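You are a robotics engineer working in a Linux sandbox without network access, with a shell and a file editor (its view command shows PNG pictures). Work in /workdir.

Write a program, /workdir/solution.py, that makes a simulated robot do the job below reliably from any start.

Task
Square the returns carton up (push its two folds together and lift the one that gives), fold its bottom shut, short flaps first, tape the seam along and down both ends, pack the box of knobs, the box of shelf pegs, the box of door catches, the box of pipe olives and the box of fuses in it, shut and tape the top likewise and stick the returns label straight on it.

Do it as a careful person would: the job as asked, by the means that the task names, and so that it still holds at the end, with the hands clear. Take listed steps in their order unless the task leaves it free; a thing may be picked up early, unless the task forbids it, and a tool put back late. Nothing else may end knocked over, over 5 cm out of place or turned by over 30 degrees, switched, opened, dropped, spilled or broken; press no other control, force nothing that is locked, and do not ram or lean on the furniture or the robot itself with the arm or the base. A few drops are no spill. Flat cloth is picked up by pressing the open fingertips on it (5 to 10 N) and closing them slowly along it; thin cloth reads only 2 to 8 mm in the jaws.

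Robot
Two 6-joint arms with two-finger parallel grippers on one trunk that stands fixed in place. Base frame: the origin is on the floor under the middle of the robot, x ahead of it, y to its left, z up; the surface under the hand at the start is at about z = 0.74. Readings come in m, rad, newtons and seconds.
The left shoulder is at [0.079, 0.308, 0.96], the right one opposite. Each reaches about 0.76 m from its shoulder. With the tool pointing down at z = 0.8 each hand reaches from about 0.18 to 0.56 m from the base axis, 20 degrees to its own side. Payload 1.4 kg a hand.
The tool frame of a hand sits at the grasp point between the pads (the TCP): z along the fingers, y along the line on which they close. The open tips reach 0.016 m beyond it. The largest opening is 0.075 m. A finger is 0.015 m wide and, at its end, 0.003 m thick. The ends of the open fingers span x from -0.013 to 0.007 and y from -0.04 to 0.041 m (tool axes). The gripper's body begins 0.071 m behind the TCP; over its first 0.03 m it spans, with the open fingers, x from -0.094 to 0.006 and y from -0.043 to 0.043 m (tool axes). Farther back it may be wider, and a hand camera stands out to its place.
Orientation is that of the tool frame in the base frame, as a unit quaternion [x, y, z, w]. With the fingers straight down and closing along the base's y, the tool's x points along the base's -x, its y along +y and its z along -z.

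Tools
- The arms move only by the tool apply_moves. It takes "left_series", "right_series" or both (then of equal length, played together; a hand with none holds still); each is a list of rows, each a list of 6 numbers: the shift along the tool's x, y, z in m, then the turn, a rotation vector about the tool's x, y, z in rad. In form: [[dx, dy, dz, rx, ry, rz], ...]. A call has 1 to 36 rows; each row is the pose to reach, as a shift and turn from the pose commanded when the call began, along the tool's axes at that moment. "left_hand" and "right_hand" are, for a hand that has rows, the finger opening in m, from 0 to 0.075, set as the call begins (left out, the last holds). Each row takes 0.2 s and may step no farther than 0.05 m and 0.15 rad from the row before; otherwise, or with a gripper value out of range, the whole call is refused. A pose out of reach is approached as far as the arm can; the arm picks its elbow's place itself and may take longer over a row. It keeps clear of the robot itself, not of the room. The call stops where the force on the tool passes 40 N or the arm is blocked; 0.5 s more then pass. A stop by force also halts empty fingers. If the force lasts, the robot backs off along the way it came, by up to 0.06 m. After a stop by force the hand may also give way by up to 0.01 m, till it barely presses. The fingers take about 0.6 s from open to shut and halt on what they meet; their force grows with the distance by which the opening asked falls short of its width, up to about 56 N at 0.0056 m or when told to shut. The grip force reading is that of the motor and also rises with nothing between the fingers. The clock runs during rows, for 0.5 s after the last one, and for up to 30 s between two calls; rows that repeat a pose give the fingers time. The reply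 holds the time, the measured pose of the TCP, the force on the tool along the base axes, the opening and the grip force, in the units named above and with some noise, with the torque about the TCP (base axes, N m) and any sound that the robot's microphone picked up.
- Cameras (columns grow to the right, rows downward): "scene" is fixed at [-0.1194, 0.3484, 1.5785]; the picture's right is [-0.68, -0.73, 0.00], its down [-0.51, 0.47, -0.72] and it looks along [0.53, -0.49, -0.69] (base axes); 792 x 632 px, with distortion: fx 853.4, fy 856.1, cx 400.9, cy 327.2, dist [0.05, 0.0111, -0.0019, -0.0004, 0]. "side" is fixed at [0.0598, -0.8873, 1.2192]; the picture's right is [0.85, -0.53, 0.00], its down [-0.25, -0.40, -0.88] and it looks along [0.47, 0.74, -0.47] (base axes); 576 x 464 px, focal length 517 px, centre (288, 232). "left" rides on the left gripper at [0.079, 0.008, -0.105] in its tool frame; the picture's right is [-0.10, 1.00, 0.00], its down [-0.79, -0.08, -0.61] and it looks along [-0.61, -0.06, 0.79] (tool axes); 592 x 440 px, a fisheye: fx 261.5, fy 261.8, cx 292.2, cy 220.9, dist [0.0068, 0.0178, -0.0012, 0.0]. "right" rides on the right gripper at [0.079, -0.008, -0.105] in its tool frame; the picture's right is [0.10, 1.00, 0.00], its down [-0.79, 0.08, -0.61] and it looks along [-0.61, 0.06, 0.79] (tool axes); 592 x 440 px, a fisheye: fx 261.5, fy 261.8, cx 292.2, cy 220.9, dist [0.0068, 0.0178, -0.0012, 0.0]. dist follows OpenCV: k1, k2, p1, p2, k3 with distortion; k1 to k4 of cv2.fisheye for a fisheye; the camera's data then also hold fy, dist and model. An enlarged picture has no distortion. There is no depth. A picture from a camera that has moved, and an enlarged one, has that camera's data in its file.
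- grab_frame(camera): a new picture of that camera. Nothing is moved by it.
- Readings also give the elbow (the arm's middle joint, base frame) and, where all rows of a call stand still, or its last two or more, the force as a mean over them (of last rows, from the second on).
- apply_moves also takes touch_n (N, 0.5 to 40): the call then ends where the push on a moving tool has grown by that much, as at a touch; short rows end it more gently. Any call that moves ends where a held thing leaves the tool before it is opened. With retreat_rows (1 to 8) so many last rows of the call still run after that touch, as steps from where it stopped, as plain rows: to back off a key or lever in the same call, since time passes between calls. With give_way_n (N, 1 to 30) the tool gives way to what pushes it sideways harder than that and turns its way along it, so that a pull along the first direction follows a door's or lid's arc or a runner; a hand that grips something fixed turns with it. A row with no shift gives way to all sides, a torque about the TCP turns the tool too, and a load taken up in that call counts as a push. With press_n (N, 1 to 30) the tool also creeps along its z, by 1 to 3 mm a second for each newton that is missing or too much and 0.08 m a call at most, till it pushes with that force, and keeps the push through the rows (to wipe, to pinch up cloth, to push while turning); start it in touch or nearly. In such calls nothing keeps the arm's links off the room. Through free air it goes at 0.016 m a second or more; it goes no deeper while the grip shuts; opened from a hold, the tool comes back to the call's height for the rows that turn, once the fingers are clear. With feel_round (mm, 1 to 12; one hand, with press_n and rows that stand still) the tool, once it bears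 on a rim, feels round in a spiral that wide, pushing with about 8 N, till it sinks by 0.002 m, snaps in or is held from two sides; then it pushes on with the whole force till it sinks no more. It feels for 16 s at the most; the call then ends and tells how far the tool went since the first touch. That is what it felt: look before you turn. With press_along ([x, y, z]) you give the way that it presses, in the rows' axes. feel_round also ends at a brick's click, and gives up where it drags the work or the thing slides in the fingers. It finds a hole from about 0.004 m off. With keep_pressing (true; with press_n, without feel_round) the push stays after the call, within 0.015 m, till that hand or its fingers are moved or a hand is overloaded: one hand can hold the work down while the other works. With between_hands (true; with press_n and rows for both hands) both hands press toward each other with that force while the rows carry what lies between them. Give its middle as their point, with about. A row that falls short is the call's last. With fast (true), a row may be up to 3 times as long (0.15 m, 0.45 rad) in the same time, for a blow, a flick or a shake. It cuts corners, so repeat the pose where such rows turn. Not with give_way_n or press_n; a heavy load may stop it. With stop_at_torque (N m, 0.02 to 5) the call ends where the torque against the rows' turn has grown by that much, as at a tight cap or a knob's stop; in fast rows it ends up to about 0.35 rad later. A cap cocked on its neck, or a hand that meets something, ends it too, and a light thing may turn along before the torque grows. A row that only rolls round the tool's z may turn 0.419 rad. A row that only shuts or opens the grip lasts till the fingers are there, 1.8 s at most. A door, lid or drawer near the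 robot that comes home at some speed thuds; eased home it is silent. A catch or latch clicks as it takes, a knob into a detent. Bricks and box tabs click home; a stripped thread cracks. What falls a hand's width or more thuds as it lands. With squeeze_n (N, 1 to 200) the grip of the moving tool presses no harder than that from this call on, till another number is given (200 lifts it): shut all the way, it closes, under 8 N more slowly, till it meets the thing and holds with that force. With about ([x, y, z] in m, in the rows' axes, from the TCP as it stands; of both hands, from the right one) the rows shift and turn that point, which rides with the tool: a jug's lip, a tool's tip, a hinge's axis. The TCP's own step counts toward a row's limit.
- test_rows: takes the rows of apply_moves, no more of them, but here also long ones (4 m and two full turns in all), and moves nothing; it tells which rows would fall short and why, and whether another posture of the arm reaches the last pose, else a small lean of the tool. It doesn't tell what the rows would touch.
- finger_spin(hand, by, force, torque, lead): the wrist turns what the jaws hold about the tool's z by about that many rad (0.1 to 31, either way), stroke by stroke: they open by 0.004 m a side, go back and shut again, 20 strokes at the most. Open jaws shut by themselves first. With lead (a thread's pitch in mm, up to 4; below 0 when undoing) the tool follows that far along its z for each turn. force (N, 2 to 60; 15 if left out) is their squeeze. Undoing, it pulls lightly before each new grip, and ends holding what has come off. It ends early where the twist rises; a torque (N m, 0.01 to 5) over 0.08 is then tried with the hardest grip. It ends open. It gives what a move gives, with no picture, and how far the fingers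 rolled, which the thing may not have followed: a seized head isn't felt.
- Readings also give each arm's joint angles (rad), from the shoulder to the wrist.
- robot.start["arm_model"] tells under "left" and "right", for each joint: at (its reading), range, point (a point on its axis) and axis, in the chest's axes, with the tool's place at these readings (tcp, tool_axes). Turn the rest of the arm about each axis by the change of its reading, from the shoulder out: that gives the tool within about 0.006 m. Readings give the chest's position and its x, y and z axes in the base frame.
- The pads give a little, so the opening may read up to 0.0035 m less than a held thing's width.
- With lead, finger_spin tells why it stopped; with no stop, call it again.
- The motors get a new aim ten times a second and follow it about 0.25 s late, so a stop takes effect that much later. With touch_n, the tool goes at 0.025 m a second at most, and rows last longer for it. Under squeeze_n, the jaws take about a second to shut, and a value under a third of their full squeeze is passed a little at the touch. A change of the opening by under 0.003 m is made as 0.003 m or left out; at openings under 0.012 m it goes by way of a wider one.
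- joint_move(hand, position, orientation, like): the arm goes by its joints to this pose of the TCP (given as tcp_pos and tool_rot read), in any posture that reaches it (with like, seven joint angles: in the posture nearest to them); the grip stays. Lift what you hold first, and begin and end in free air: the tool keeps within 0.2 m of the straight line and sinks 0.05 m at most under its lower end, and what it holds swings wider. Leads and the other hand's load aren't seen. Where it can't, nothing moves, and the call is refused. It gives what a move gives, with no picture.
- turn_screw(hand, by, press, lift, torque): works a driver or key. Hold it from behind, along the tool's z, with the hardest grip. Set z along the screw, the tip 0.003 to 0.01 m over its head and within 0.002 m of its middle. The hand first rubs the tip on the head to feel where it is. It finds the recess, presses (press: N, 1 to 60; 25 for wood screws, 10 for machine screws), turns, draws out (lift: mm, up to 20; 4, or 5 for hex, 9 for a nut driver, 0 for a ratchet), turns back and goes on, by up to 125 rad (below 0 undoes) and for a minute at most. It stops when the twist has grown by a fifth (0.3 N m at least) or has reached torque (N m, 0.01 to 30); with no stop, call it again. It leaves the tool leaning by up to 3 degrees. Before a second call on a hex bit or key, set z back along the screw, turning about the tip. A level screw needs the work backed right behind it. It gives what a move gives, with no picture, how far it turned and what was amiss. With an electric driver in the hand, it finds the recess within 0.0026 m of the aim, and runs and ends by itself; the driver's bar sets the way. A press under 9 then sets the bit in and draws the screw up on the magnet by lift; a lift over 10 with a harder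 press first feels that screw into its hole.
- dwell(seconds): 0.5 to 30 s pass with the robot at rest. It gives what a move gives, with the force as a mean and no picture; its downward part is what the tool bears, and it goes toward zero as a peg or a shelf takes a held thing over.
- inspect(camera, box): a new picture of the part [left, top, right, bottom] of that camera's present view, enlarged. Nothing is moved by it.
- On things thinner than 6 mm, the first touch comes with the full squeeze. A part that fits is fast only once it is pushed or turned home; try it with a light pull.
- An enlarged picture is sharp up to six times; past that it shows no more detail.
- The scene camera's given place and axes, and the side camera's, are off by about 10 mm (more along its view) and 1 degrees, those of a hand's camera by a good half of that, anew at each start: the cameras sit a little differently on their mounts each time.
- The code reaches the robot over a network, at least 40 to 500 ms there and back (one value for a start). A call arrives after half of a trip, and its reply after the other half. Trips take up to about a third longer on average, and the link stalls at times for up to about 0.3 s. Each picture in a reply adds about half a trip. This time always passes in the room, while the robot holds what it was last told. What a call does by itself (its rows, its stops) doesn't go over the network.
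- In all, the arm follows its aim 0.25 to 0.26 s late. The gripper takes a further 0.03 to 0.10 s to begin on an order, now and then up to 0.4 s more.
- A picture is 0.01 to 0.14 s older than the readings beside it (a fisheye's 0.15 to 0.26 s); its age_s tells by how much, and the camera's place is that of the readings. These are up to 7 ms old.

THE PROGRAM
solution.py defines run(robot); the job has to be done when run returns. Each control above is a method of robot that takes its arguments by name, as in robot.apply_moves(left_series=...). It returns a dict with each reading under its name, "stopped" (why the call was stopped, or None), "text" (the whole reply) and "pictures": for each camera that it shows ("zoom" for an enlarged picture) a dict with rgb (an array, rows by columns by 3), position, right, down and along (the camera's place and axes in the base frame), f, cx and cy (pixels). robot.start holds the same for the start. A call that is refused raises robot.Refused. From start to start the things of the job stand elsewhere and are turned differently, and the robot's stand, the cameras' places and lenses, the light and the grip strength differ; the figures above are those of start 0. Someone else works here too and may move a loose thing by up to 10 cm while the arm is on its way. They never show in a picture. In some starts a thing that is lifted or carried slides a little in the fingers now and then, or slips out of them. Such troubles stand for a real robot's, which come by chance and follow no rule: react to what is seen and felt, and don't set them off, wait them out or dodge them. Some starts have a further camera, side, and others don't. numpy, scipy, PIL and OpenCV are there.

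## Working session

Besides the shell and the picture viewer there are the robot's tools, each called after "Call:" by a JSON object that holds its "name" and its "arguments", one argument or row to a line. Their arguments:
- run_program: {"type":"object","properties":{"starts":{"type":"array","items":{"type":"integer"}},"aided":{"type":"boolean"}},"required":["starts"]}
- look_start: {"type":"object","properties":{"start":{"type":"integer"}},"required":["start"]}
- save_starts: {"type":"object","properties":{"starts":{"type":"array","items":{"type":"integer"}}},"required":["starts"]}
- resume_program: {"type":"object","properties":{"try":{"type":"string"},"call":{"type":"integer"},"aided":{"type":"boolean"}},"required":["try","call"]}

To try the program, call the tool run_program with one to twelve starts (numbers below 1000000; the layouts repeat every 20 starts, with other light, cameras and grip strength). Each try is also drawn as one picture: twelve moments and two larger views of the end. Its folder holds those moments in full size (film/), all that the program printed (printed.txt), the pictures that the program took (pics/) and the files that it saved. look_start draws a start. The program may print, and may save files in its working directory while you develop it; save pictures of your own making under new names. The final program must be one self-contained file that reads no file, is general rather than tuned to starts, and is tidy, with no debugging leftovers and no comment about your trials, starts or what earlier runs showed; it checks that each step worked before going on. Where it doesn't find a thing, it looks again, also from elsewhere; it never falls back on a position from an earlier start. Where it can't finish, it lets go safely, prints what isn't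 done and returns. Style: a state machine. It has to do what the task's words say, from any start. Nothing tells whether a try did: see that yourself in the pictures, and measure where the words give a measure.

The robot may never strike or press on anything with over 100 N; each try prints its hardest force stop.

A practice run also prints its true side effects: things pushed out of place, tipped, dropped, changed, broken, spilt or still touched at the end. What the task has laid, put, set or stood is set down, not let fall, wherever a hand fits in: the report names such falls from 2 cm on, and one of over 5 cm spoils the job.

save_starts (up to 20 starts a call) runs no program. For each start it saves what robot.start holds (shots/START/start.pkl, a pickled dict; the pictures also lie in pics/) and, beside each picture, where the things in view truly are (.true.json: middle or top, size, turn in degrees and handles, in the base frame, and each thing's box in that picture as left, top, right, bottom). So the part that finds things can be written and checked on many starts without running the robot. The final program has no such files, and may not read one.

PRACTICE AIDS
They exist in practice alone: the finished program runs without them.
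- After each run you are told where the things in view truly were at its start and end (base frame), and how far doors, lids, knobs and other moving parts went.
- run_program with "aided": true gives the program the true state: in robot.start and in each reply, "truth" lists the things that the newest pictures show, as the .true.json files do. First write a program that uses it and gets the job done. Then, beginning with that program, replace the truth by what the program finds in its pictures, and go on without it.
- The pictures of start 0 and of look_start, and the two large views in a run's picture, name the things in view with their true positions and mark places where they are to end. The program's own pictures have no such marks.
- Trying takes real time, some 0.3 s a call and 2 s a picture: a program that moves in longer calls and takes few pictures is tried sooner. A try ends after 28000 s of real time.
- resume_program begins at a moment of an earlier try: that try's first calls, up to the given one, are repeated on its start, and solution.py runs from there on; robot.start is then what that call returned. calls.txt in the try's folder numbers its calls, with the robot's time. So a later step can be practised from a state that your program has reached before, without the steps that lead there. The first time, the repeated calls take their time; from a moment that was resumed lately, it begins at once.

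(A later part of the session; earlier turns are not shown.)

Call:
{"name": "run_program", "arguments": {
  "starts": [332,333,334,335,316,317,318,319,322,351,346,368],
  "aided": true
}}

```text
start 332: the program ran to its end; ended at 532 s after 508 calls; force stops 0; side effects: none; picture: runs/081_start332/film.png
truly, at the start (base frame, m): returns carton middle [0.483, -0.29, 0.742], turned -94.0 degrees; box of knobs middle [0.518, -0.107, 0.758], turned 167.0 degrees; returns carton inside top [0.438, -0.287, 0.828], turned -94.0 degrees; box of shelf pegs middle [0.391, 0.078, 0.755], turned 121.0 degrees; box of door catches middle [0.533, -0.006, 0.757], turned -25.0 degrees; box of pipe olives middle [0.422, -0.017, 0.756], turned -57.0 degrees; box of fuses middle [0.711, -0.164, 0.754], turned -100.0 degrees; returns label middle [0.658, 0.033, 0.815], turned -68.0 degrees; returns carton left bottom flap middle [0.395, -0.249, 0.749], turned to 0.0 degrees (shut 90.0, open 0.0); returns carton front bottom flap middle [0.389, -0.284, 0.742], turned to 0.0 degrees (shut 90.0, open 0.0); returns carton left wall middle [0.485, -0.255, 0.749], turned to 2.0 degrees (shut 90.0, open 0.0); returns carton back bottom flap middle [0.378, -0.453, 0.752], turned to 0.0 degrees (shut 90.0, open 0.0); returns carton right bottom flap middle [0.379, -0.489, 0.745], turned to -0.0 degrees (shut 90.0, open 0.0); returns carton back wall middle [0.472, -0.459, 0.752], turned to 178.0 degrees (shut 90.0, open 0.0); returns carton left top flap middle [0.575, -0.261, 0.749], turned to 0.0 degrees (shut 90.0, open 0.0); returns carton right wall middle [0.469, -0.495, 0.745], turned to 2.0 degrees (shut 90.0, open 0.0)
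truly, at the end (base frame, m): returns carton middle [0.391, -0.193, 0.876], turned -46.0 degrees; box of knobs middle [0.532, 0.104, 0.758], turned -148.0 degrees; returns carton inside top [0.453, -0.133, 0.921], turned -46.0 degrees; box of shelf pegs middle [0.391, 0.078, 0.755], turned 121.0 degrees; box of door catches middle [0.697, -0.357, 0.757], turned 1.0 degrees; box of pipe olives middle [0.453, 0.156, 0.756], turned 31.0 degrees; box of fuses middle [0.674, -0.453, 0.754], turned -63.0 degrees; returns label middle [0.658, 0.033, 0.815], turned -68.0 degrees; returns carton front bottom flap middle [0.414, -0.17, 0.955], turned to 50.0 degrees (shut 90.0, open 0.0); returns carton front top flap middle [0.391, -0.193, 0.783], turned to 1.0 degrees (shut 90.0, open 0.0); returns carton right bottom flap middle [0.51, -0.189, 0.922], turned to 92.1 degrees (shut 90.0, open 0.0); red tape gun middle [0.549, -0.639, 0.769], turned 20.0 degrees; returns carton right wall middle [0.539, -0.221, 0.876], turned to 88.7 degrees (shut 90.0, open 0.0); returns carton right top flap middle [0.539, -0.221, 0.787], turned to 0.1 degrees (shut 90.0, open 0.0); returns carton left bottom flap middle [0.398, -0.078, 0.924], turned to 88.3 degrees (shut 90.0, open 0.0)
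truly, parts that move: returns carton left bottom flap turns from 90 (shut) to 0 (open) degrees: 0 at the start, -0.1 to 144.5 on the way, 88.3 at the end; returns carton front bottom flap turns from 90 (shut) to 0 (open) degrees: 0 at the start, -5.5 to 90.3 on the way, 50 at the end; returns carton left wall turns from 90 (shut) to 0 (open) degrees: 2 at the start, 2 to 135 on the way, 88.7 at the end; returns carton back bottom flap turns from 90 (shut) to 0 (open) degrees: 0 at the start, -6.4 to 90.3 on the way, 50.2 at the end; returns carton right bottom flap turns from 90 (shut) to 0 (open) degrees: -0 at the start, -0.5 to 160 on the way, 92.1 at the end; returns carton back wall turns from 90 (shut) to 0 (open) degrees: 178 at the start, 45 to 178 on the way, 91.3 at the end; returns carton left top flap turns from 90 (shut) to 0 (open) degrees: 0 at the start, 0 to 0 on the way, -0 at the end; returns carton right wall turns from 90 (shut) to 0 (open) degrees: 2 at the start, 2 to 135 on the way, 88.7 at the end
While trying to tape the bottom: stopped in row 7 (right hand): the held thing left the tool.
While trying to tape the bottom: the right hand doesn't get down round the tape gun.
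While trying to tape the bottom: the right hand doesn't get down round the tape gun.
While trying to tape the bottom: the right hand doesn't get down round the tape gun.
While trying to tape the bottom: the right hand doesn't get down round the tape gun.
While trying to tape the bottom: the right hand doesn't get down round the tape gun.
While trying to tape the bottom: the right hand doesn't get down round the tape gun.
While trying to tape the bottom: the right hand doesn't get down round the tape gun.
Not done: tape the bottom; turn the carton over; pack the boxes; fold the top's short flaps; fold the top's long flaps; tape the top; put the tape gun back; peel the label off; lay it on the carton; press it on.

start 333: the program ran to its end; ended at 1601 s after 1008 calls; force stops 0; side effects: none; picture: runs/081_start333/film.png
truly, at the start (base frame, m): returns carton middle [0.362, -0.171, 0.742], turned -79.0 degrees; box of knobs middle [0.525, 0.057, 0.758], turned -89.0 degrees; returns carton inside top [0.318, -0.18, 0.828], turned -79.0 degrees; box of shelf pegs middle [0.335, 0.051, 0.755], turned 55.0 degrees; box of door catches middle [0.417, 0.268, 0.757], turned 106.0 degrees; box of pipe olives middle [0.443, 0.054, 0.756], turned -95.0 degrees; box of fuses middle [0.616, 0.065, 0.754], turned -147.0 degrees; returns label middle [0.536, 0.209, 0.815], turned -112.0 degrees; returns carton front bottom flap middle [0.27, -0.189, 0.742], turned to 0.0 degrees (shut 90.0, open 0.0); returns carton left bottom flap middle [0.267, -0.154, 0.749], turned to 0.0 degrees (shut 90.0, open 0.0); returns carton left wall middle [0.355, -0.136, 0.749], turned to 2.0 degrees (shut 90.0, open 0.0); returns carton back bottom flap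 middle [0.304, -0.356, 0.752], turned to 0.0 degrees (shut 90.0, open 0.0); returns carton back wall middle [0.396, -0.337, 0.752], turned to 178.0 degrees (shut 90.0, open 0.0); returns carton front top flap middle [0.454, -0.152, 0.742], turned to 0.0 degrees (shut 90.0, open 0.0); returns carton left top flap middle [0.443, -0.118, 0.749], turned to 0.0 degrees (shut 90.0, open 0.0); returns carton right bottom flap middle [0.314, -0.389, 0.745], turned to -0.0 degrees (shut 90.0, open 0.0)
truly, at the end (base frame, m): returns carton middle [0.531, -0.102, 0.792], turned -52.0 degrees; box of knobs middle [0.502, -0.125, 0.765], turned 129.0 degrees; box of shelf pegs middle [0.464, -0.156, 0.76], turned 133.0 degrees; box of door catches middle [0.418, -0.196, 0.764], turned 127.0 degrees; box of pipe olives middle [0.498, -0.131, 0.799], turned -51.0 degrees; box of fuses middle [0.426, -0.183, 0.795], turned -52.0 degrees; returns label middle [0.498, -0.126, 0.845], turned -140.0 degrees; returns carton back top flap middle [0.429, -0.184, 0.843], turned to 90.2 degrees (shut 90.0, open 0.0); returns carton right top flap middle [0.512, -0.218, 0.839], turned to 90.0 degrees (shut 90.0, open 0.0); returns carton front top flap middle [0.497, -0.129, 0.843], turned to 90.3 degrees (shut 90.0, open 0.0); returns carton left top flap middle [0.415, -0.094, 0.839], turned to 90.0 degrees (shut 90.0, open 0.0); returns carton back wall middle [0.396, -0.21, 0.792], turned to 90.3 degrees (shut 90.0, open 0.0); returns carton left wall middle [0.388, -0.061, 0.792], turned to 89.7 degrees (shut 90.0, open 0.0); returns carton right wall middle [0.539, -0.252, 0.792], turned to 89.7 degrees (shut 90.0, open 0.0); returns carton back bottom flap middle [0.429, -0.184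, 0.742], turned to 90.0 degrees (shut 90.0, open 0.0); returns carton front bottom flap middle [0.497, -0.129, 0.742], turned to 90.0 degrees (shut 90.0, open 0.0)
truly, parts that move: returns carton front bottom flap turns from 90 (shut) to 0 (open) degrees: 0 at the start, -5.8 to 90.3 on the way, 90 at the end; returns carton left bottom flap turns from 90 (shut) to 0 (open) degrees: 0 at the start, -0.1 to 142 on the way, 89.7 at the end; returns carton left wall turns from 90 (shut) to 0 (open) degrees: 2 at the start, 2 to 135 on the way, 89.7 at the end; returns carton back bottom flap turns from 90 (shut) to 0 (open) degrees: 0 at the start, -6.6 to 90.4 on the way, 90 at the end; returns carton back wall turns from 90 (shut) to 0 (open) degrees: 178 at the start, 45 to 178 on the way, 90.3 at the end; returns carton front top flap turns from 90 (shut) to 0 (open) degrees: 0 at the start, -1.4 to 90.3 on the way, 90.3 at the end; returns carton left top flap turns from 90 (shut) to 0 (open) degrees: 0 at the start, -0.1 to 144 on the way, 90 at the end; returns carton right bottom flap turns from 90 (shut) to 0 (open) degrees: -0 at the start, -0.6 to 161.2 on the way, 89.7 at the end
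While trying to turn the carton over: stopped in row 8 (left hand): the arm was blocked (hand on something outside).
While trying to pack the boxes: the carton has moved.
The carton is packed, taped and labelled.

start 334: the program ran to its end; ended at 1245 s after 1031 calls; force stops 0; side effects: none; picture: runs/081_start334/film.png
truly, at the start (base frame, m): returns carton middle [0.525, -0.245, 0.742], turned -90.0 degrees; box of knobs middle [0.392, -0.064, 0.758], turned 102.0 degrees; returns carton inside top [0.48, -0.245, 0.828], turned -90.0 degrees; box of shelf pegs middle [0.48, 0.031, 0.755], turned -96.0 degrees; box of door catches middle [0.405, 0.15, 0.757], turned -128.0 degrees; box of pipe olives middle [0.543, 0.146, 0.756], turned -153.0 degrees; box of fuses middle [0.723, -0.115, 0.754], turned 86.0 degrees; returns label middle [0.63, 0.055, 0.815], turned -90.0 degrees; returns carton left bottom flap middle [0.435, -0.21, 0.749], turned to 0.0 degrees (shut 90.0, open 0.0); returns carton front bottom flap middle [0.431, -0.245, 0.742], turned to 0.0 degrees (shut 90.0, open 0.0); returns carton left wall middle [0.525, -0.21, 0.749], turned to 2.0 degrees (shut 90.0, open 0.0); returns carton back bottom flap middle [0.431, -0.415, 0.752], turned to 0.0 degrees (shut 90.0, open 0.0); returns carton right bottom flap middle [0.435, -0.45, 0.745], turned to -0.0 degrees (shut 90.0, open 0.0); returns carton left top flap middle [0.615, -0.21, 0.749], turned to 0.0 degrees (shut 90.0, open 0.0); returns carton back wall middle [0.525, -0.415, 0.752], turned to 178.0 degrees (shut 90.0, open 0.0); returns carton front top flap middle [0.619, -0.245, 0.742], turned to 0.0 degrees (shut 90.0, open 0.0)
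truly, at the end (base frame, m): returns carton middle [0.539, -0.106, 0.792], turned -49.0 degrees; box of door catches middle [0.43, -0.199, 0.764], turned -46.0 degrees; box of fuses middle [0.436, -0.191, 0.795], turned 132.0 degrees; returns label middle [0.51, -0.134, 0.845], turned -141.0 degrees; returns carton back top flap middle [0.441, -0.192, 0.843], turned to 90.3 degrees (shut 90.0, open 0.0); returns carton left top flap middle [0.422, -0.104, 0.838], turned to 91.2 degrees (shut 90.0, open 0.0); returns carton right top flap middle [0.525, -0.223, 0.839], turned to 90.2 degrees (shut 90.0, open 0.0); returns carton front top flap middle [0.507, -0.134, 0.843], turned to 90.3 degrees (shut 90.0, open 0.0); returns carton back wall middle [0.408, -0.22, 0.792], turned to 90.2 degrees (shut 90.0, open 0.0); returns carton left wall middle [0.394, -0.071, 0.792], turned to 89.8 degrees (shut 90.0, open 0.0); returns carton right wall middle [0.553, -0.255, 0.792], turned to 89.8 degrees (shut 90.0, open 0.0); returns carton back bottom flap middle [0.441, -0.192, 0.742], turned to 90.0 degrees (shut 90.0, open 0.0); returns carton right bottom flap middle [0.525, -0.223, 0.745], turned to 89.7 degrees (shut 90.0, open 0.0); returns carton front bottom flap middle [0.507, -0.134, 0.742], turned to 90.0 degrees (shut 90.0, open 0.0); label feeder middle [0.656, 0.055, 0.777], turned -90.0 degrees
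truly, parts that move: returns carton left bottom flap turns from 90 (shut) to 0 (open) degrees: 0 at the start, 0 to 153.9 on the way, 89.7 at the end; returns carton front bottom flap turns from 90 (shut) to 0 (open) degrees: 0 at the start, -4.3 to 90.4 on the way, 90 at the end; returns carton left wall turns from 90 (shut) to 0 (open) degrees: 2 at the start, 2 to 135 on the way, 89.8 at the end; returns carton back bottom flap turns from 90 (shut) to 0 (open) degrees: 0 at the start, -4.2 to 90.4 on the way, 90 at the end; returns carton right bottom flap turns from 90 (shut) to 0 (open) degrees: -0 at the start, -1.1 to 155.8 on the way, 89.7 at the end; returns carton left top flap turns from 90 (shut) to 0 (open) degrees: 0 at the start, 0 to 152.1 on the way, 91.2 at the end; returns carton back wall turns from 90 (shut) to 0 (open) degrees: 178 at the start, 45 to 178 on the way, 90.2 at the end; returns carton front top flap turns from 90 (shut) to 0 (open) degrees: 0 at the start, -0.9 to 90.3 on the way, 90.3 at the end
The carton is packed, taped and labelled.

start 335: the program ran to its end; ended at 1311 s after 868 calls; force stops 0; side effects: none; picture: runs/081_start335/film.png
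truly, at the start (base frame, m): returns carton middle [0.379, -0.229, 0.742], turned -85.0 degrees; box of knobs middle [0.343, -0.007, 0.758], turned 2.0 degrees; returns carton inside top [0.334, -0.233, 0.828], turned -85.0 degrees; box of shelf pegs middle [0.32, 0.079, 0.755], turned 111.0 degrees; box of door catches middle [0.38, 0.232, 0.757], turned -67.0 degrees; box of pipe olives middle [0.452, 0.06, 0.756], turned 81.0 degrees; box of fuses middle [0.468, -0.03, 0.754], turned 16.0 degrees; returns label middle [0.546, 0.141, 0.815], turned -88.0 degrees; returns carton left bottom flap middle [0.286, -0.202, 0.749], turned to 0.0 degrees (shut 90.0, open 0.0); returns carton left wall middle [0.375, -0.194, 0.749], turned to 2.0 degrees (shut 90.0, open 0.0); returns carton front bottom flap middle [0.285, -0.238, 0.742], turned to 0.0 degrees (shut 90.0, open 0.0); returns carton left top flap middle [0.465, -0.185, 0.749], turned to 0.0 degrees (shut 90.0, open 0.0); returns carton front top flap middle [0.472, -0.22, 0.742], turned to 0.0 degrees (shut 90.0, open 0.0); returns carton back bottom flap middle [0.301, -0.407, 0.752], turned to 0.0 degrees (shut 90.0, open 0.0); returns carton back wall middle [0.395, -0.398, 0.752], turned to 178.0 degrees (shut 90.0, open 0.0); returns carton right bottom flap middle [0.309, -0.441, 0.745], turned to -0.0 degrees (shut 90.0, open 0.0)
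truly, at the end (base frame, m): returns carton middle [0.539, -0.104, 0.792], turned -49.0 degrees; box of knobs middle [0.514, -0.123, 0.765], turned -47.0 degrees; returns carton inside top [0.474, -0.162, 0.748], turned -49.0 degrees; box of shelf pegs middle [0.473, -0.161, 0.76], turned -49.0 degrees; box of door catches middle [0.431, -0.2, 0.764], turned 132.0 degrees; box of pipe olives middle [0.508, -0.135, 0.799], turned -47.0 degrees; box of fuses middle [0.442, -0.195, 0.795], turned 130.0 degrees; returns label middle [0.436, -0.191, 0.845], turned -138.0 degrees; returns carton back top flap middle [0.441, -0.191, 0.843], turned to 90.4 degrees (shut 90.0, open 0.0); returns carton right top flap middle [0.526, -0.221, 0.835], turned to 95.1 degrees (shut 90.0, open 0.0); returns carton front top flap middle [0.507, -0.133, 0.843], turned to 90.4 degrees (shut 90.0, open 0.0); returns carton left top flap middle [0.422, -0.103, 0.837], turned to 92.2 degrees (shut 90.0, open 0.0); returns carton back wall middle [0.409, -0.219, 0.792], turned to 90.1 degrees (shut 90.0, open 0.0); returns carton right wall middle [0.555, -0.253, 0.792], turned to 89.9 degrees (shut 90.0, open 0.0); returns carton back bottom flap middle [0.441, -0.191, 0.742], turned to 90.0 degrees (shut 90.0, open 0.0); returns carton left wall middle [0.393, -0.07, 0.792], turned to 89.9 degrees (shut 90.0, open 0.0)
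truly, parts that move: returns carton left bottom flap turns from 90 (shut) to 0 (open) degrees: 0 at the start, -0.4 to 141.4 on the way, 89.7 at the end; returns carton left wall turns from 90 (shut) to 0 (open) degrees: 2 at the start, 2 to 135 on the way, 89.9 at the end; returns carton front bottom flap turns from 90 (shut) to 0 (open) degrees: 0 at the start, -4.5 to 90.3 on the way, 90 at the end; returns carton left top flap turns from 90 (shut) to 0 (open) degrees: 0 at the start, -0.5 to 146.2 on the way, 92.2 at the end; returns carton front top flap turns from 90 (shut) to 0 (open) degrees: 0 at the start, -1.4 to 90.5 on the way, 90.4 at the end; returns carton back bottom flap turns from 90 (shut) to 0 (open) degrees: 0 at the start, -2.9 to 90.3 on the way, 90 at the end; returns carton back wall turns from 90 (shut) to 0 (open) degrees: 178 at the start, 45 to 178 on the way, 90.1 at the end; returns carton right bottom flap turns from 90 (shut) to 0 (open) degrees: -0 at the start, -0 to 144.8 on the way, 89.7 at the end
The carton is packed, taped and labelled.

start 316: the program ran to its end; ended at 1092 s after 827 calls; force stops 0; side effects: none; picture: runs/081_start316/film.png
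truly, at the start (base frame, m): returns carton middle [0.515, -0.216, 0.742], turned -103.0 degrees; box of knobs middle [0.422, 0.018, 0.758], turned -36.0 degrees; returns carton inside top [0.472, -0.206, 0.828], turned -103.0 degrees; box of shelf pegs middle [0.294, 0.18, 0.755], turned 54.0 degrees; box of door catches middle [0.384, 0.164, 0.757], turned 68.0 degrees; box of pipe olives middle [0.327, 0.005, 0.756], turned 114.0 degrees; box of fuses middle [0.588, -0.029, 0.754], turned -154.0 degrees; returns label middle [0.578, 0.118, 0.815], turned -76.0 degrees; returns carton left bottom flap middle [0.436, -0.161, 0.749], turned to 0.0 degrees (shut 90.0, open 0.0); returns carton front bottom flap middle [0.424, -0.195, 0.742], turned to 0.0 degrees (shut 90.0, open 0.0); returns carton left wall middle [0.523, -0.182, 0.749], turned to 2.0 degrees (shut 90.0, open 0.0); returns carton back bottom flap middle [0.386, -0.36, 0.752], turned to 0.0 degrees (shut 90.0, open 0.0); returns carton right bottom flap middle [0.381, -0.395, 0.745], turned to -0.0 degrees (shut 90.0, open 0.0); returns carton back wall middle [0.477, -0.381, 0.752], turned to 178.0 degrees (shut 90.0, open 0.0); returns carton left top flap middle [0.611, -0.202, 0.749], turned to 0.0 degrees (shut 90.0, open 0.0); returns carton right wall middle [0.469, -0.416, 0.745], turned to 2.0 degrees (shut 90.0, open 0.0)
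truly, at the end (base frame, m): returns carton middle [0.535, -0.096, 0.792], turned -53.0 degrees; box of knobs middle [0.51, -0.115, 0.765], turned 129.0 degrees; returns carton inside top [0.466, -0.149, 0.748], turned -53.0 degrees; box of door catches middle [0.421, -0.186, 0.764], turned 128.0 degrees; box of pipe olives middle [0.504, -0.126, 0.799], turned 129.0 degrees; box of fuses middle [0.428, -0.176, 0.795], turned -52.0 degrees; returns label middle [0.503, -0.118, 0.845], turned -143.0 degrees; returns carton back top flap middle [0.433, -0.178, 0.843], turned to 90.2 degrees (shut 90.0, open 0.0); returns carton front top flap middle [0.501, -0.122, 0.843], turned to 90.3 degrees (shut 90.0, open 0.0); returns carton left top flap middle [0.42, -0.087, 0.838], turned to 91.1 degrees (shut 90.0, open 0.0); returns carton right top flap middle [0.514, -0.213, 0.839], turned to 90.1 degrees (shut 90.0, open 0.0); returns carton back wall middle [0.399, -0.204, 0.792], turned to 91.1 degrees (shut 90.0, open 0.0); returns carton left wall middle [0.393, -0.053, 0.792], turned to 88.9 degrees (shut 90.0, open 0.0); returns carton right wall middle [0.54, -0.247, 0.792], turned to 88.9 degrees (shut 90.0, open 0.0); returns carton back bottom flap middle [0.433, -0.178, 0.742], turned to 90.0 degrees (shut 90.0, open 0.0); returns carton left bottom flap middle [0.42, -0.087, 0.745], turned to 89.7 degrees (shut 90.0, open 0.0)
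truly, parts that move: returns carton left bottom flap turns from 90 (shut) to 0 (open) degrees: 0 at the start, 0 to 148.5 on the way, 89.7 at the end; returns carton front bottom flap turns from 90 (shut) to 0 (open) degrees: 0 at the start, -3.5 to 90.3 on the way, 90 at the end; returns carton left wall turns from 90 (shut) to 0 (open) degrees: 2 at the start, 2 to 135 on the way, 88.9 at the end; returns carton back bottom flap turns from 90 (shut) to 0 (open) degrees: 0 at the start, -4.7 to 90.3 on the way, 90 at the end; returns carton right bottom flap turns from 90 (shut) to 0 (open) degrees: -0 at the start, -0.7 to 151.1 on the way, 89.7 at the end; returns carton back wall turns from 90 (shut) to 0 (open) degrees: 178 at the start, 45 to 178 on the way, 91.1 at the end; returns carton left top flap turns from 90 (shut) to 0 (open) degrees: 0 at the start, -0.4 to 151.8 on the way, 91.1 at the end; returns carton right wall turns from 90 (shut) to 0 (open) degrees: 2 at the start, 2 to 135 on the way, 88.9 at the end
While trying to tape the top: stopped in row 20 (right hand): the held thing left the tool.
The carton is packed, taped and labelled.

start 317: the program ran to its end; ended at 1089 s after 801 calls; force stops 0; side effects: none; picture: runs/081_start317/film.png
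truly, at the start (base frame, m): returns carton middle [0.447, -0.21, 0.742], turned -112.0 degrees; box of knobs middle [0.358, -0.005, 0.758], turned 20.0 degrees; returns carton inside top [0.405, -0.193, 0.828], turned -112.0 degrees; box of shelf pegs middle [0.379, 0.255, 0.755], turned 99.0 degrees; box of door catches middle [0.392, 0.149, 0.757], turned 47.0 degrees; box of pipe olives middle [0.539, 0.011, 0.756], turned -6.0 degrees; box of fuses middle [0.666, 0.023, 0.754], turned -21.0 degrees; returns label middle [0.53, 0.148, 0.815], turned -66.0 degrees; returns carton back bottom flap middle [0.295, -0.332, 0.752], turned to 0.0 degrees (shut 90.0, open 0.0); returns carton front bottom flap middle [0.36, -0.175, 0.742], turned to 0.0 degrees (shut 90.0, open 0.0); returns carton left bottom flap middle [0.377, -0.144, 0.749], turned to 0.0 degrees (shut 90.0, open 0.0); returns carton right bottom flap middle [0.285, -0.366, 0.745], turned to -0.0 degrees (shut 90.0, open 0.0); returns carton back wall middle [0.382, -0.367, 0.752], turned to 178.0 degrees (shut 90.0, open 0.0); returns carton left wall middle [0.46, -0.178, 0.749], turned to 2.0 degrees (shut 90.0, open 0.0); returns carton right wall middle [0.368, -0.4, 0.745], turned to 2.0 degrees (shut 90.0, open 0.0); returns carton back top flap middle [0.469, -0.403, 0.752], turned to 0.0 degrees (shut 90.0, open 0.0)
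truly, at the end (base frame, m): returns carton middle [0.539, -0.1, 0.792], turned -49.0 degrees; box of knobs middle [0.512, -0.121, 0.765], turned -48.0 degrees; returns carton inside top [0.474, -0.158, 0.748], turned -49.0 degrees; box of shelf pegs middle [0.473, -0.158, 0.76], turned -50.0 degrees; box of door catches middle [0.432, -0.194, 0.764], turned -49.0 degrees; box of pipe olives middle [0.508, -0.128, 0.799], turned 131.0 degrees; box of fuses middle [0.441, -0.189, 0.795], turned -49.0 degrees; returns label middle [0.509, -0.127, 0.845], turned -139.0 degrees; returns carton back top flap middle [0.442, -0.187, 0.843], turned to 90.2 degrees (shut 90.0, open 0.0); returns carton right top flap middle [0.526, -0.217, 0.839], turned to 90.0 degrees (shut 90.0, open 0.0); returns carton front top flap middle [0.507, -0.129, 0.843], turned to 90.3 degrees (shut 90.0, open 0.0); returns carton left top flap middle [0.422, -0.099, 0.839], turned to 90.0 degrees (shut 90.0, open 0.0); returns carton back wall middle [0.409, -0.216, 0.792], turned to 90.2 degrees (shut 90.0, open 0.0); returns carton right wall middle [0.555, -0.249, 0.792], turned to 89.8 degrees (shut 90.0, open 0.0); returns carton back bottom flap middle [0.442, -0.187, 0.742], turned to 90.0 degrees (shut 90.0, open 0.0); returns carton left wall middle [0.393, -0.067, 0.792], turned to 89.8 degrees (shut 90.0, open 0.0)
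truly, parts that move: returns carton back bottom flap turns from 90 (shut) to 0 (open) degrees: 0 at the start, -3.1 to 90.3 on the way, 90 at the end; returns carton front bottom flap turns from 90 (shut) to 0 (open) degrees: 0 at the start, -3.1 to 90.3 on the way, 90 at the end; returns carton left bottom flap turns from 90 (shut) to 0 (open) degrees: 0 at the start, -0.1 to 148.4 on the way, 89.7 at the end; returns carton right bottom flap turns from 90 (shut) to 0 (open) degrees: -0 at the start, -0.1 to 150.7 on the way, 89.7 at the end; returns carton back wall turns from 90 (shut) to 0 (open) degrees: 178 at the start, 45 to 178 on the way, 90.2 at the end; returns carton left wall turns from 90 (shut) to 0 (open) degrees: 2 at the start, 2 to 135 on the way, 89.8 at the end; returns carton right wall turns from 90 (shut) to 0 (open) degrees: 2 at the start, 2 to 135 on the way, 89.8 at the end; returns carton back top flap turns from 90 (shut) to 0 (open) degrees: 0 at the start, -1.8 to 90.3 on the way, 90.2 at the end
While trying to fold the top's long flaps: the long flaps don't stay folded.
The carton is packed, taped and labelled.

start 318: the program ran to its end; ended at 1149 s after 961 calls; force stops 0; side effects: none; picture: runs/081_start318/film.png
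truly, at the start (base frame, m): box of knobs middle [0.425, 0.224, 0.758], turned 18.0 degrees; returns carton inside top [0.48, -0.195, 0.828], turned -90.0 degrees; box of shelf pegs middle [0.53, 0.147, 0.755], turned -121.0 degrees; box of door catches middle [0.398, 0.058, 0.757], turned -54.0 degrees; box of pipe olives middle [0.5, -0.017, 0.756], turned 0.0 degrees; box of fuses middle [0.66, -0.037, 0.754], turned 147.0 degrees; returns label middle [0.63, 0.105, 0.815], turned -90.0 degrees; returns carton left bottom flap middle [0.435, -0.16, 0.749], turned to 0.0 degrees (shut 90.0, open 0.0); returns carton front bottom flap middle [0.431, -0.195, 0.742], turned to 0.0 degrees (shut 90.0, open 0.0); returns carton left wall middle [0.525, -0.16, 0.749], turned to 2.0 degrees (shut 90.0, open 0.0); returns carton back bottom flap middle [0.431, -0.365, 0.752], turned to 0.0 degrees (shut 90.0, open 0.0); returns carton right bottom flap middle [0.435, -0.4, 0.745], turned to -0.0 degrees (shut 90.0, open 0.0); returns carton back wall middle [0.525, -0.365, 0.752], turned to 178.0 degrees (shut 90.0, open 0.0); returns carton left top flap middle [0.615, -0.16, 0.749], turned to 0.0 degrees (shut 90.0, open 0.0); returns carton front top flap middle [0.619, -0.195, 0.742], turned to 0.0 degrees (shut 90.0, open 0.0); returns carton right wall middle [0.525, -0.4, 0.745], turned to 2.0 degrees (shut 90.0, open 0.0)
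truly, at the end (base frame, m): returns carton middle [0.531, -0.095, 0.792], turned -52.0 degrees; box of knobs middle [0.505, -0.119, 0.765], turned -51.0 degrees; returns carton inside top [0.463, -0.148, 0.748], turned -52.0 degrees; box of shelf pegs middle [0.463, -0.152, 0.76], turned 129.0 degrees; box of door catches middle [0.421, -0.187, 0.764], turned 128.0 degrees; box of pipe olives middle [0.5, -0.126, 0.799], turned -52.0 degrees; box of fuses middle [0.427, -0.181, 0.795], turned 129.0 degrees; returns label middle [0.428, -0.182, 0.845], turned -142.0 degrees; returns carton back top flap middle [0.433, -0.181, 0.843], turned to 90.3 degrees (shut 90.0, open 0.0); returns carton front top flap middle [0.497, -0.121, 0.843], turned to 90.3 degrees (shut 90.0, open 0.0); returns carton left top flap middle [0.418, -0.088, 0.839], turned to 90.6 degrees (shut 90.0, open 0.0); returns carton right top flap middle [0.513, -0.214, 0.837], turned to 93.3 degrees (shut 90.0, open 0.0); returns carton left wall middle [0.39, -0.055, 0.792], turned to 87.7 degrees (shut 90.0, open 0.0); returns carton back wall middle [0.399, -0.207, 0.792], turned to 92.3 degrees (shut 90.0, open 0.0); returns carton right wall middle [0.541, -0.247, 0.792], turned to 87.7 degrees (shut 90.0, open 0.0); returns carton back bottom flap middle [0.433, -0.181, 0.742], turned to 90.0 degrees (shut 90.0, open 0.0)
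truly, parts that move: returns carton left bottom flap turns from 90 (shut) to 0 (open) degrees: 0 at the start, 0 to 149 on the way, 89.7 at the end; returns carton front bottom flap turns from 90 (shut) to 0 (open) degrees: 0 at the start, -5.7 to 90.3 on the way, 90 at the end; returns carton left wall turns from 90 (shut) to 0 (open) degrees: 2 at the start, 2 to 135 on the way, 87.7 at the end; returns carton back bottom flap turns from 90 (shut) to 0 (open) degrees: 0 at the start, -5.6 to 90.3 on the way, 90 at the end; returns carton right bottom flap turns from 90 (shut) to 0 (open) degrees: -0 at the start, -0.4 to 158.9 on the way, 89.7 at the end; returns carton back wall turns from 90 (shut) to 0 (open) degrees: 178 at the start, 45 to 178 on the way, 92.3 at the end; returns carton left top flap turns from 90 (shut) to 0 (open) degrees: 0 at the start, 0 to 151.9 on the way, 90.6 at the end; returns carton front top flap turns from 90 (shut) to 0 (open) degrees: 0 at the start, -1.5 to 90.3 on the way, 90.3 at the end
While trying to fold the bottom's long flaps: the long flaps don't stay folded.
The carton is packed, taped and labelled.

start 319: the program ran to its end; ended at 1191 s after 824 calls; force stops 0; side effects: none; picture: runs/081_start319/film.png
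truly, at the start (base frame, m): returns carton middle [0.519, -0.197, 0.742], turned -108.0 degrees; box of knobs middle [0.544, -0.003, 0.758], turned -155.0 degrees; returns carton inside top [0.477, -0.183, 0.828], turned -108.0 degrees; box of shelf pegs middle [0.347, 0.222, 0.755], turned -9.0 degrees; box of door catches middle [0.342, -0.003, 0.757], turned 87.0 degrees; box of pipe olives middle [0.671, -0.034, 0.756], turned -147.0 degrees; box of fuses middle [0.458, 0.146, 0.754], turned 73.0 degrees; returns label middle [0.61, 0.13, 0.815], turned -66.0 degrees; returns carton front bottom flap middle [0.43, -0.169, 0.742], turned to 0.0 degrees (shut 90.0, open 0.0); returns carton back bottom flap middle [0.379, -0.331, 0.752], turned to 0.0 degrees (shut 90.0, open 0.0); returns carton left bottom flap middle [0.444, -0.136, 0.749], turned to 0.0 degrees (shut 90.0, open 0.0); returns carton right bottom flap middle [0.372, -0.365, 0.745], turned to -0.0 degrees (shut 90.0, open 0.0); returns carton back wall middle [0.468, -0.359, 0.752], turned to 178.0 degrees (shut 90.0, open 0.0); returns carton left wall middle [0.53, -0.163, 0.749], turned to 2.0 degrees (shut 90.0, open 0.0); returns carton right wall middle [0.458, -0.393, 0.745], turned to 2.0 degrees (shut 90.0, open 0.0); returns carton front top flap middle [0.609, -0.225, 0.742], turned to 0.0 degrees (shut 90.0, open 0.0)
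truly, at the end (base frame, m): returns carton middle [0.538, -0.102, 0.792], turned -49.0 degrees; box of knobs middle [0.509, -0.129, 0.765], turned 132.0 degrees; returns carton inside top [0.473, -0.159, 0.748], turned -49.0 degrees; box of shelf pegs middle [0.47, -0.157, 0.76], turned 130.0 degrees; box of door catches middle [0.432, -0.198, 0.764], turned 132.0 degrees; box of pipe olives middle [0.506, -0.133, 0.799], turned 131.0 degrees; box of fuses middle [0.438, -0.191, 0.795], turned 131.0 degrees; returns label middle [0.51, -0.127, 0.845], turned -140.0 degrees; returns carton back top flap middle [0.441, -0.189, 0.843], turned to 90.2 degrees (shut 90.0, open 0.0); returns carton right top flap middle [0.525, -0.219, 0.839], turned to 90.0 degrees (shut 90.0, open 0.0); returns carton front top flap middle [0.506, -0.131, 0.843], turned to 90.3 degrees (shut 90.0, open 0.0); returns carton left top flap middle [0.422, -0.1, 0.839], turned to 90.0 degrees (shut 90.0, open 0.0); returns carton back wall middle [0.408, -0.217, 0.792], turned to 90.4 degrees (shut 90.0, open 0.0); returns carton left wall middle [0.393, -0.068, 0.792], turned to 89.6 degrees (shut 90.0, open 0.0); returns carton right wall middle [0.553, -0.252, 0.792], turned to 89.6 degrees (shut 90.0, open 0.0); returns carton back bottom flap middle [0.441, -0.189, 0.742], turned to 90.0 degrees (shut 90.0, open 0.0)
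truly, parts that move: returns carton front bottom flap turns from 90 (shut) to 0 (open) degrees: 0 at the start, -5.2 to 90.3 on the way, 90 at the end; returns carton back bottom flap turns from 90 (shut) to 0 (open) degrees: 0 at the start, -4.6 to 90.3 on the way, 90 at the end; returns carton left bottom flap turns from 90 (shut) to 0 (open) degrees: 0 at the start, 0 to 148.2 on the way, 89.7 at the end; returns carton right bottom flap turns from 90 (shut) to 0 (open) degrees: -0 at the start, -1.1 to 151.9 on the way, 89.7 at the end; returns carton back wall turns from 90 (shut) to 0 (open) degrees: 178 at the start, 45 to 178 on the way, 90.4 at the end; returns carton left wall turns from 90 (shut) to 0 (open) degrees: 2 at the start, 2 to 135 on the way, 89.6 at the end; returns carton right wall turns from 90 (shut) to 0 (open) degrees: 2 at the start, 2 to 135 on the way, 89.6 at the end; returns carton front top flap turns from 90 (shut) to 0 (open) degrees: 0 at the start, -0.8 to 90.3 on the way, 90.3 at the end
The carton is packed, taped and labelled.

start 322: the program ran to its end; ended at 1234 s after 863 calls; force stops 0; side effects: none; picture: runs/081_start322/film.png
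truly, at the start (base frame, m): returns carton middle [0.492, -0.187, 0.742], turned -71.0 degrees; box of knobs middle [0.366, -0.014, 0.758], turned 0.0 degrees; returns carton inside top [0.45, -0.201, 0.828], turned -71.0 degrees; box of shelf pegs middle [0.457, 0.068, 0.755], turned -19.0 degrees; box of door catches middle [0.416, 0.155, 0.757], turned 171.0 degrees; box of pipe olives middle [0.362, 0.07, 0.756], turned -69.0 degrees; box of fuses middle [0.649, -0.008, 0.754], turned 135.0 degrees; returns label middle [0.606, 0.123, 0.815], turned -64.0 degrees; returns carton left bottom flap middle [0.396, -0.182, 0.749], turned to 0.0 degrees (shut 90.0, open 0.0); returns carton front bottom flap middle [0.403, -0.217, 0.742], turned to 0.0 degrees (shut 90.0, open 0.0); returns carton left wall middle [0.481, -0.153, 0.749], turned to 2.0 degrees (shut 90.0, open 0.0); returns carton back bottom flap middle [0.457, -0.378, 0.752], turned to 0.0 degrees (shut 90.0, open 0.0); returns carton right bottom flap middle [0.472, -0.41, 0.745], turned to -0.0 degrees (shut 90.0, open 0.0); returns carton back wall middle [0.546, -0.348, 0.752], turned to 178.0 degrees (shut 90.0, open 0.0); returns carton left top flap middle [0.566, -0.125, 0.749], turned to 0.0 degrees (shut 90.0, open 0.0); returns carton right wall middle [0.558, -0.381, 0.745], turned to 2.0 degrees (shut 90.0, open 0.0)
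truly, at the end (base frame, m): returns carton middle [0.536, -0.101, 0.792], turned -49.0 degrees; box of fuses middle [0.434, -0.189, 0.795], turned -47.0 degrees; returns label middle [0.504, -0.128, 0.845], turned -140.0 degrees; returns carton back top flap middle [0.439, -0.189, 0.843], turned to 90.2 degrees (shut 90.0, open 0.0); returns carton left top flap middle [0.42, -0.099, 0.839], turned to 90.0 degrees (shut 90.0, open 0.0); returns carton front top flap middle [0.503, -0.129, 0.843], turned to 90.3 degrees (shut 90.0, open 0.0); returns carton right top flap middle [0.523, -0.218, 0.839], turned to 90.0 degrees (shut 90.0, open 0.0); returns carton back wall middle [0.407, -0.217, 0.792], turned to 90.9 degrees (shut 90.0, open 0.0); returns carton left wall middle [0.391, -0.067, 0.792], turned to 89.1 degrees (shut 90.0, open 0.0); returns carton right wall middle [0.552, -0.251, 0.792], turned to 89.1 degrees (shut 90.0, open 0.0); returns carton back bottom flap middle [0.439, -0.189, 0.742], turned to 90.0 degrees (shut 90.0, open 0.0); returns carton left bottom flap middle [0.42, -0.099, 0.745], turned to 89.7 degrees (shut 90.0, open 0.0); returns carton front bottom flap middle [0.503, -0.129, 0.742], turned to 90.0 degrees (shut 90.0, open 0.0); returns carton right bottom flap middle [0.523, -0.218, 0.745], turned to 89.7 degrees (shut 90.0, open 0.0); label feeder middle [0.63, 0.134, 0.777], turned -65.0 degrees
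truly, parts that move: returns carton left bottom flap turns from 90 (shut) to 0 (open) degrees: 0 at the start, 0 to 147.9 on the way, 89.7 at the end; returns carton front bottom flap turns from 90 (shut) to 0 (open) degrees: 0 at the start, -3.7 to 90.3 on the way, 90 at the end; returns carton left wall turns from 90 (shut) to 0 (open) degrees: 2 at the start, 2 to 135 on the way, 89.1 at the end; returns carton back bottom flap turns from 90 (shut) to 0 (open) degrees: 0 at the start, -2.4 to 90.3 on the way, 90 at the end; returns carton right bottom flap turns from 90 (shut) to 0 (open) degrees: -0 at the start, -1.1 to 151.4 on the way, 89.7 at the end; returns carton back wall turns from 90 (shut) to 0 (open) degrees: 178 at the start, 45 to 178 on the way, 90.9 at the end; returns carton left top flap turns from 90 (shut) to 0 (open) degrees: 0 at the start, -0.1 to 149.3 on the way, 90 at the end; returns carton right wall turns from 90 (shut) to 0 (open) degrees: 2 at the start, 2 to 135 on the way, 89.1 at the end
The carton is packed, taped and labelled.

start 351: the program ran to its end; ended at 1219 s after 811 calls; force stops 0; side effects: none; picture: runs/081_start351/film.png
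truly, at the start (base frame, m): returns carton middle [0.412, -0.087, 0.742], turned -71.0 degrees; box of knobs middle [0.235, 0.152, 0.758], turned 3.0 degrees; returns carton inside top [0.37, -0.102, 0.828], turned -71.0 degrees; box of shelf pegs middle [0.405, 0.196, 0.755], turned 133.0 degrees; box of door catches middle [0.383, 0.318, 0.757], turned -26.0 degrees; box of pipe olives middle [0.606, 0.094, 0.756], turned -140.0 degrees; box of fuses middle [0.359, 0.104, 0.754], turned -20.0 degrees; returns label middle [0.521, 0.219, 0.815], turned -95.0 degrees; returns carton left bottom flap middle [0.316, -0.084, 0.749], turned to 0.0 degrees (shut 90.0, open 0.0); returns carton front bottom flap middle [0.324, -0.118, 0.742], turned to 0.0 degrees (shut 90.0, open 0.0); returns carton left wall middle [0.401, -0.054, 0.749], turned to 2.0 degrees (shut 90.0, open 0.0); returns carton left top flap middle [0.486, -0.025, 0.749], turned to 0.0 degrees (shut 90.0, open 0.0); returns carton back bottom flap middle [0.379, -0.279, 0.752], turned to 0.0 degrees (shut 90.0, open 0.0); returns carton front top flap middle [0.501, -0.057, 0.742], turned to 0.0 degrees (shut 90.0, open 0.0); returns carton back wall middle [0.468, -0.248, 0.752], turned to 178.0 degrees (shut 90.0, open 0.0); returns carton right bottom flap middle [0.394, -0.311, 0.745], turned to -0.0 degrees (shut 90.0, open 0.0)
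truly, at the end (base frame, m): returns carton middle [0.535, -0.104, 0.792], turned -53.0 degrees; box of knobs middle [0.507, -0.126, 0.765], turned -50.0 degrees; returns carton inside top [0.466, -0.157, 0.748], turned -53.0 degrees; box of shelf pegs middle [0.465, -0.158, 0.758], turned 127.0 degrees; box of door catches middle [0.421, -0.191, 0.764], turned -51.0 degrees; box of fuses middle [0.43, -0.186, 0.795], turned 130.0 degrees; returns label middle [0.5, -0.131, 0.845], turned -143.0 degrees; returns carton back top flap middle [0.432, -0.184, 0.843], turned to 90.2 degrees (shut 90.0, open 0.0); returns carton right top flap middle [0.513, -0.22, 0.839], turned to 90.0 degrees (shut 90.0, open 0.0); returns carton front top flap middle [0.5, -0.13, 0.843], turned to 90.3 degrees (shut 90.0, open 0.0); returns carton left top flap middle [0.419, -0.094, 0.839], turned to 90.7 degrees (shut 90.0, open 0.0); returns carton back wall middle [0.397, -0.21, 0.792], turned to 90.5 degrees (shut 90.0, open 0.0); returns carton right wall middle [0.54, -0.254, 0.792], turned to 89.5 degrees (shut 90.0, open 0.0); returns carton back bottom flap middle [0.432, -0.184, 0.742], turned to 90.0 degrees (shut 90.0, open 0.0); returns carton left wall middle [0.392, -0.06, 0.792], turned to 89.5 degrees (shut 90.0, open 0.0); returns carton front bottom flap middle [0.5, -0.13, 0.742], turned to 90.0 degrees (shut 90.0, open 0.0)
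truly, parts that move: returns carton left bottom flap turns from 90 (shut) to 0 (open) degrees: 0 at the start, -0.2 to 141.1 on the way, 89.7 at the end; returns carton front bottom flap turns from 90 (shut) to 0 (open) degrees: 0 at the start, -6.4 to 90.3 on the way, 90 at the end; returns carton left wall turns from 90 (shut) to 0 (open) degrees: 2 at the start, 2 to 135 on the way, 89.5 at the end; returns carton left top flap turns from 90 (shut) to 0 (open) degrees: 0 at the start, -0.4 to 152 on the way, 90.7 at the end; returns carton back bottom flap turns from 90 (shut) to 0 (open) degrees: 0 at the start, -6.2 to 90.3 on the way, 90 at the end; returns carton front top flap turns from 90 (shut) to 0 (open) degrees: 0 at the start, -1.1 to 90.3 on the way, 90.3 at the end; returns carton back wall turns from 90 (shut) to 0 (open) degrees: 178 at the start, 45 to 178 on the way, 90.5 at the end; returns carton right bottom flap turns from 90 (shut) to 0 (open) degrees: -0 at the start, -0.1 to 158.8 on the way, 89.7 at the end
The carton is packed, taped and labelled.

start 346: the program ran to its end; ended at 247 s after 220 calls; force stops 0; side effects: none; picture: runs/081_start346/film.png
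truly, at the start (base frame, m): returns carton middle [0.461, -0.215, 0.742], turned -65.0 degrees; box of knobs middle [0.468, 0.015, 0.758], turned 83.0 degrees; returns carton inside top [0.421, -0.234, 0.828], turned -65.0 degrees; box of shelf pegs middle [0.454, 0.145, 0.755], turned 133.0 degrees; box of door catches middle [0.374, 0.012, 0.757], turned -123.0 degrees; box of pipe olives middle [0.744, -0.113, 0.756], turned 114.0 degrees; box of fuses middle [0.617, -0.077, 0.754], turned -147.0 degrees; returns label middle [0.597, 0.097, 0.815], turned -79.0 degrees; returns carton left bottom flap middle [0.365, -0.221, 0.749], turned to 0.0 degrees (shut 90.0, open 0.0); returns carton front bottom flap middle [0.376, -0.255, 0.742], turned to 0.0 degrees (shut 90.0, open 0.0); returns carton left wall middle [0.446, -0.183, 0.749], turned to 2.0 degrees (shut 90.0, open 0.0); returns carton left top flap middle [0.527, -0.144, 0.749], turned to 0.0 degrees (shut 90.0, open 0.0); returns carton back bottom flap middle [0.449, -0.408, 0.752], turned to 0.0 degrees (shut 90.0, open 0.0); returns carton front top flap middle [0.546, -0.174, 0.742], turned to 0.0 degrees (shut 90.0, open 0.0); returns carton back wall middle [0.534, -0.368, 0.752], turned to 178.0 degrees (shut 90.0, open 0.0); returns carton right bottom flap middle [0.468, -0.438, 0.745], turned to -0.0 degrees (shut 90.0, open 0.0)
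truly, at the end (base frame, m): returns carton middle [0.461, -0.215, 0.742], turned -65.0 degrees; box of knobs middle [0.355, -0.479, 0.758], turned -90.0 degrees; returns carton inside top [0.421, -0.234, 0.828], turned -65.0 degrees; box of shelf pegs middle [0.454, 0.145, 0.755], turned 133.0 degrees; box of door catches middle [0.37, 0.086, 0.757], turned -120.0 degrees; box of pipe olives middle [0.754, 0.001, 0.756], turned 113.0 degrees; box of fuses middle [0.376, -0.602, 0.754], turned -150.0 degrees; returns label middle [0.597, 0.097, 0.815], turned -79.0 degrees; returns carton back bottom flap middle [0.449, -0.408, 0.752], turned to 0.0 degrees (shut 90.0, open 0.0); returns carton right bottom flap middle [0.468, -0.438, 0.745], turned to -0.0 degrees (shut 90.0, open 0.0); returns carton front bottom flap middle [0.376, -0.255, 0.742], turned to 0.0 degrees (shut 90.0, open 0.0); returns carton back wall middle [0.534, -0.368, 0.752], turned to 178.0 degrees (shut 90.0, open 0.0); returns carton left bottom flap middle [0.365, -0.221, 0.749], turned to 0.0 degrees (shut 90.0, open 0.0); returns carton right wall middle [0.549, -0.4, 0.745], turned to 2.0 degrees (shut 90.0, open 0.0); returns carton left wall middle [0.446, -0.183, 0.749], turned to 2.0 degrees (shut 90.0, open 0.0)
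truly, parts that move: returns carton left bottom flap turns from 90 (shut) to 0 (open) degrees: 0 at the start, 0 to 0 on the way, 0 at the end; returns carton front bottom flap turns from 90 (shut) to 0 (open) degrees: 0 at the start, 0 to 0 on the way, 0 at the end; returns carton left wall turns from 90 (shut) to 0 (open) degrees: 2 at the start, 2 to 2 on the way, 2 at the end; returns carton left top flap turns from 90 (shut) to 0 (open) degrees: 0 at the start, 0 to 0 on the way, 0 at the end; returns carton back bottom flap turns from 90 (shut) to 0 (open) degrees: 0 at the start, 0 to 0 on the way, 0 at the end; returns carton front top flap turns from 90 (shut) to 0 (open) degrees: 0 at the start, 0 to 0 on the way, 0 at the end; returns carton back wall turns from 90 (shut) to 0 (open) degrees: 178 at the start, 178 to 178 on the way, 178 at the end; returns carton right bottom flap turns from 90 (shut) to 0 (open) degrees: -0 at the start, -0 to -0 on the way, -0 at the end
While trying to make room for the carton: the right hand has missed the pipe olives.
While trying to make room for the carton: the pipe olives isn't where it was thought to be.
While trying to make room for the carton: the pipe olives isn't where it was thought to be.
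While trying to make room for the carton: the pipe olives isn't where it was thought to be.
While trying to make room for the carton: the arms can't reach the pipe olives.
While trying to make room for the carton: the arms can't reach the pipe olives.
While trying to make room for the carton: the arms can't reach the pipe olives.
While trying to make room for the carton: the arms can't reach the pipe olives.
Not done: make room for the carton; square the carton up; stand it on end; fold the bottom's short flaps; fold the bottom's long flaps; tape the bottom; turn the carton over; pack the boxes; fold the top's short flaps; fold the top's long flaps; tape the top; put the tape gun back; peel the label off; lay it on the carton; press it on.

start 368: the program ran to its end; ended at 1389 s after 900 calls; force stops 0; side effects: none; picture: runs/081_start368/film.png
truly, at the start (base frame, m): box of knobs middle [0.345, -0.139, 0.758], turned -49.0 degrees; returns carton inside top [0.486, -0.146, 0.828], turned -89.0 degrees; box of shelf pegs middle [0.346, 0.013, 0.755], turned -14.0 degrees; box of door catches middle [0.372, 0.133, 0.757], turned 95.0 degrees; box of pipe olives middle [0.453, 0.037, 0.756], turned -56.0 degrees; box of fuses middle [0.475, 0.164, 0.754], turned 127.0 degrees; returns label middle [0.621, 0.093, 0.815], turned -123.0 degrees; returns carton back bottom flap middle [0.439, -0.317, 0.752], turned to 0.0 degrees (shut 90.0, open 0.0); returns carton front bottom flap middle [0.437, -0.147, 0.742], turned to 0.0 degrees (shut 90.0, open 0.0); returns carton left bottom flap middle [0.441, -0.111, 0.749], turned to 0.0 degrees (shut 90.0, open 0.0); returns carton right bottom flap middle [0.444, -0.352, 0.745],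 turned to -0.0 degrees (shut 90.0, open 0.0); returns carton back wall middle [0.533, -0.315, 0.752], turned to 178.0 degrees (shut 90.0, open 0.0); returns carton left wall middle [0.531, -0.11, 0.749], turned to 2.0 degrees (shut 90.0, open 0.0); returns carton right wall middle [0.534, -0.351, 0.745], turned to 2.0 degrees (shut 90.0, open 0.0); returns carton back top flap middle [0.627, -0.314, 0.752], turned to 0.0 degrees (shut 90.0, open 0.0); returns carton front top flap middle [0.625, -0.144, 0.742], turned to 0.0 degrees (shut 90.0, open 0.0)
truly, at the end (base frame, m): returns carton middle [0.539, -0.099, 0.792], turned -48.0 degrees; box of knobs middle [0.511, -0.123, 0.765], turned 129.0 degrees; returns carton inside top [0.474, -0.157, 0.748], turned -48.0 degrees; box of shelf pegs middle [0.475, -0.158, 0.758], turned -48.0 degrees; box of door catches middle [0.432, -0.196, 0.764], turned -53.0 degrees; box of pipe olives middle [0.507, -0.129, 0.799], turned 131.0 degrees; box of fuses middle [0.439, -0.188, 0.795], turned 131.0 degrees; returns label middle [0.438, -0.185, 0.845], turned -137.0 degrees; returns carton back top flap middle [0.443, -0.187, 0.843], turned to 90.3 degrees (shut 90.0, open 0.0); returns carton right top flap middle [0.527, -0.216, 0.834], turned to 96.7 degrees (shut 90.0, open 0.0); returns carton front top flap middle [0.507, -0.128, 0.843], turned to 90.3 degrees (shut 90.0, open 0.0); returns carton left top flap middle [0.422, -0.099, 0.839], turned to 90.5 degrees (shut 90.0, open 0.0); returns carton back wall middle [0.41, -0.216, 0.792], turned to 90.6 degrees (shut 90.0, open 0.0); returns carton right wall middle [0.556, -0.248, 0.792], turned to 89.4 degrees (shut 90.0, open 0.0); returns carton back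 bottom flap middle [0.443, -0.187, 0.742], turned to 90.0 degrees (shut 90.0, open 0.0); returns carton left wall middle [0.393, -0.067, 0.792], turned to 89.4 degrees (shut 90.0, open 0.0)
truly, parts that move: returns carton back bottom flap turns from 90 (shut) to 0 (open) degrees: 0 at the start, -3.5 to 90.3 on the way, 90 at the end; returns carton front bottom flap turns from 90 (shut) to 0 (open) degrees: 0 at the start, -3 to 90.3 on the way, 90 at the end; returns carton left bottom flap turns from 90 (shut) to 0 (open) degrees: 0 at the start, 0 to 146.1 on the way, 89.7 at the end; returns carton right bottom flap turns from 90 (shut) to 0 (open) degrees: -0 at the start, -1.1 to 150.1 on the way, 89.7 at the end; returns carton back wall turns from 90 (shut) to 0 (open) degrees: 178 at the start, 45 to 178 on the way, 90.6 at the end; returns carton left wall turns from 90 (shut) to 0 (open) degrees: 2 at the start, 2 to 135 on the way, 89.4 at the end; returns carton right wall turns from 90 (shut) to 0 (open) degrees: 2 at the start, 2 to 135 on the way, 89.4 at the end; returns carton back top flap turns from 90 (shut) to 0 (open) degrees: 0 at the start, -2.3 to 90.4 on the way, 90.3 at the end
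The carton is packed, taped and labelled.
```

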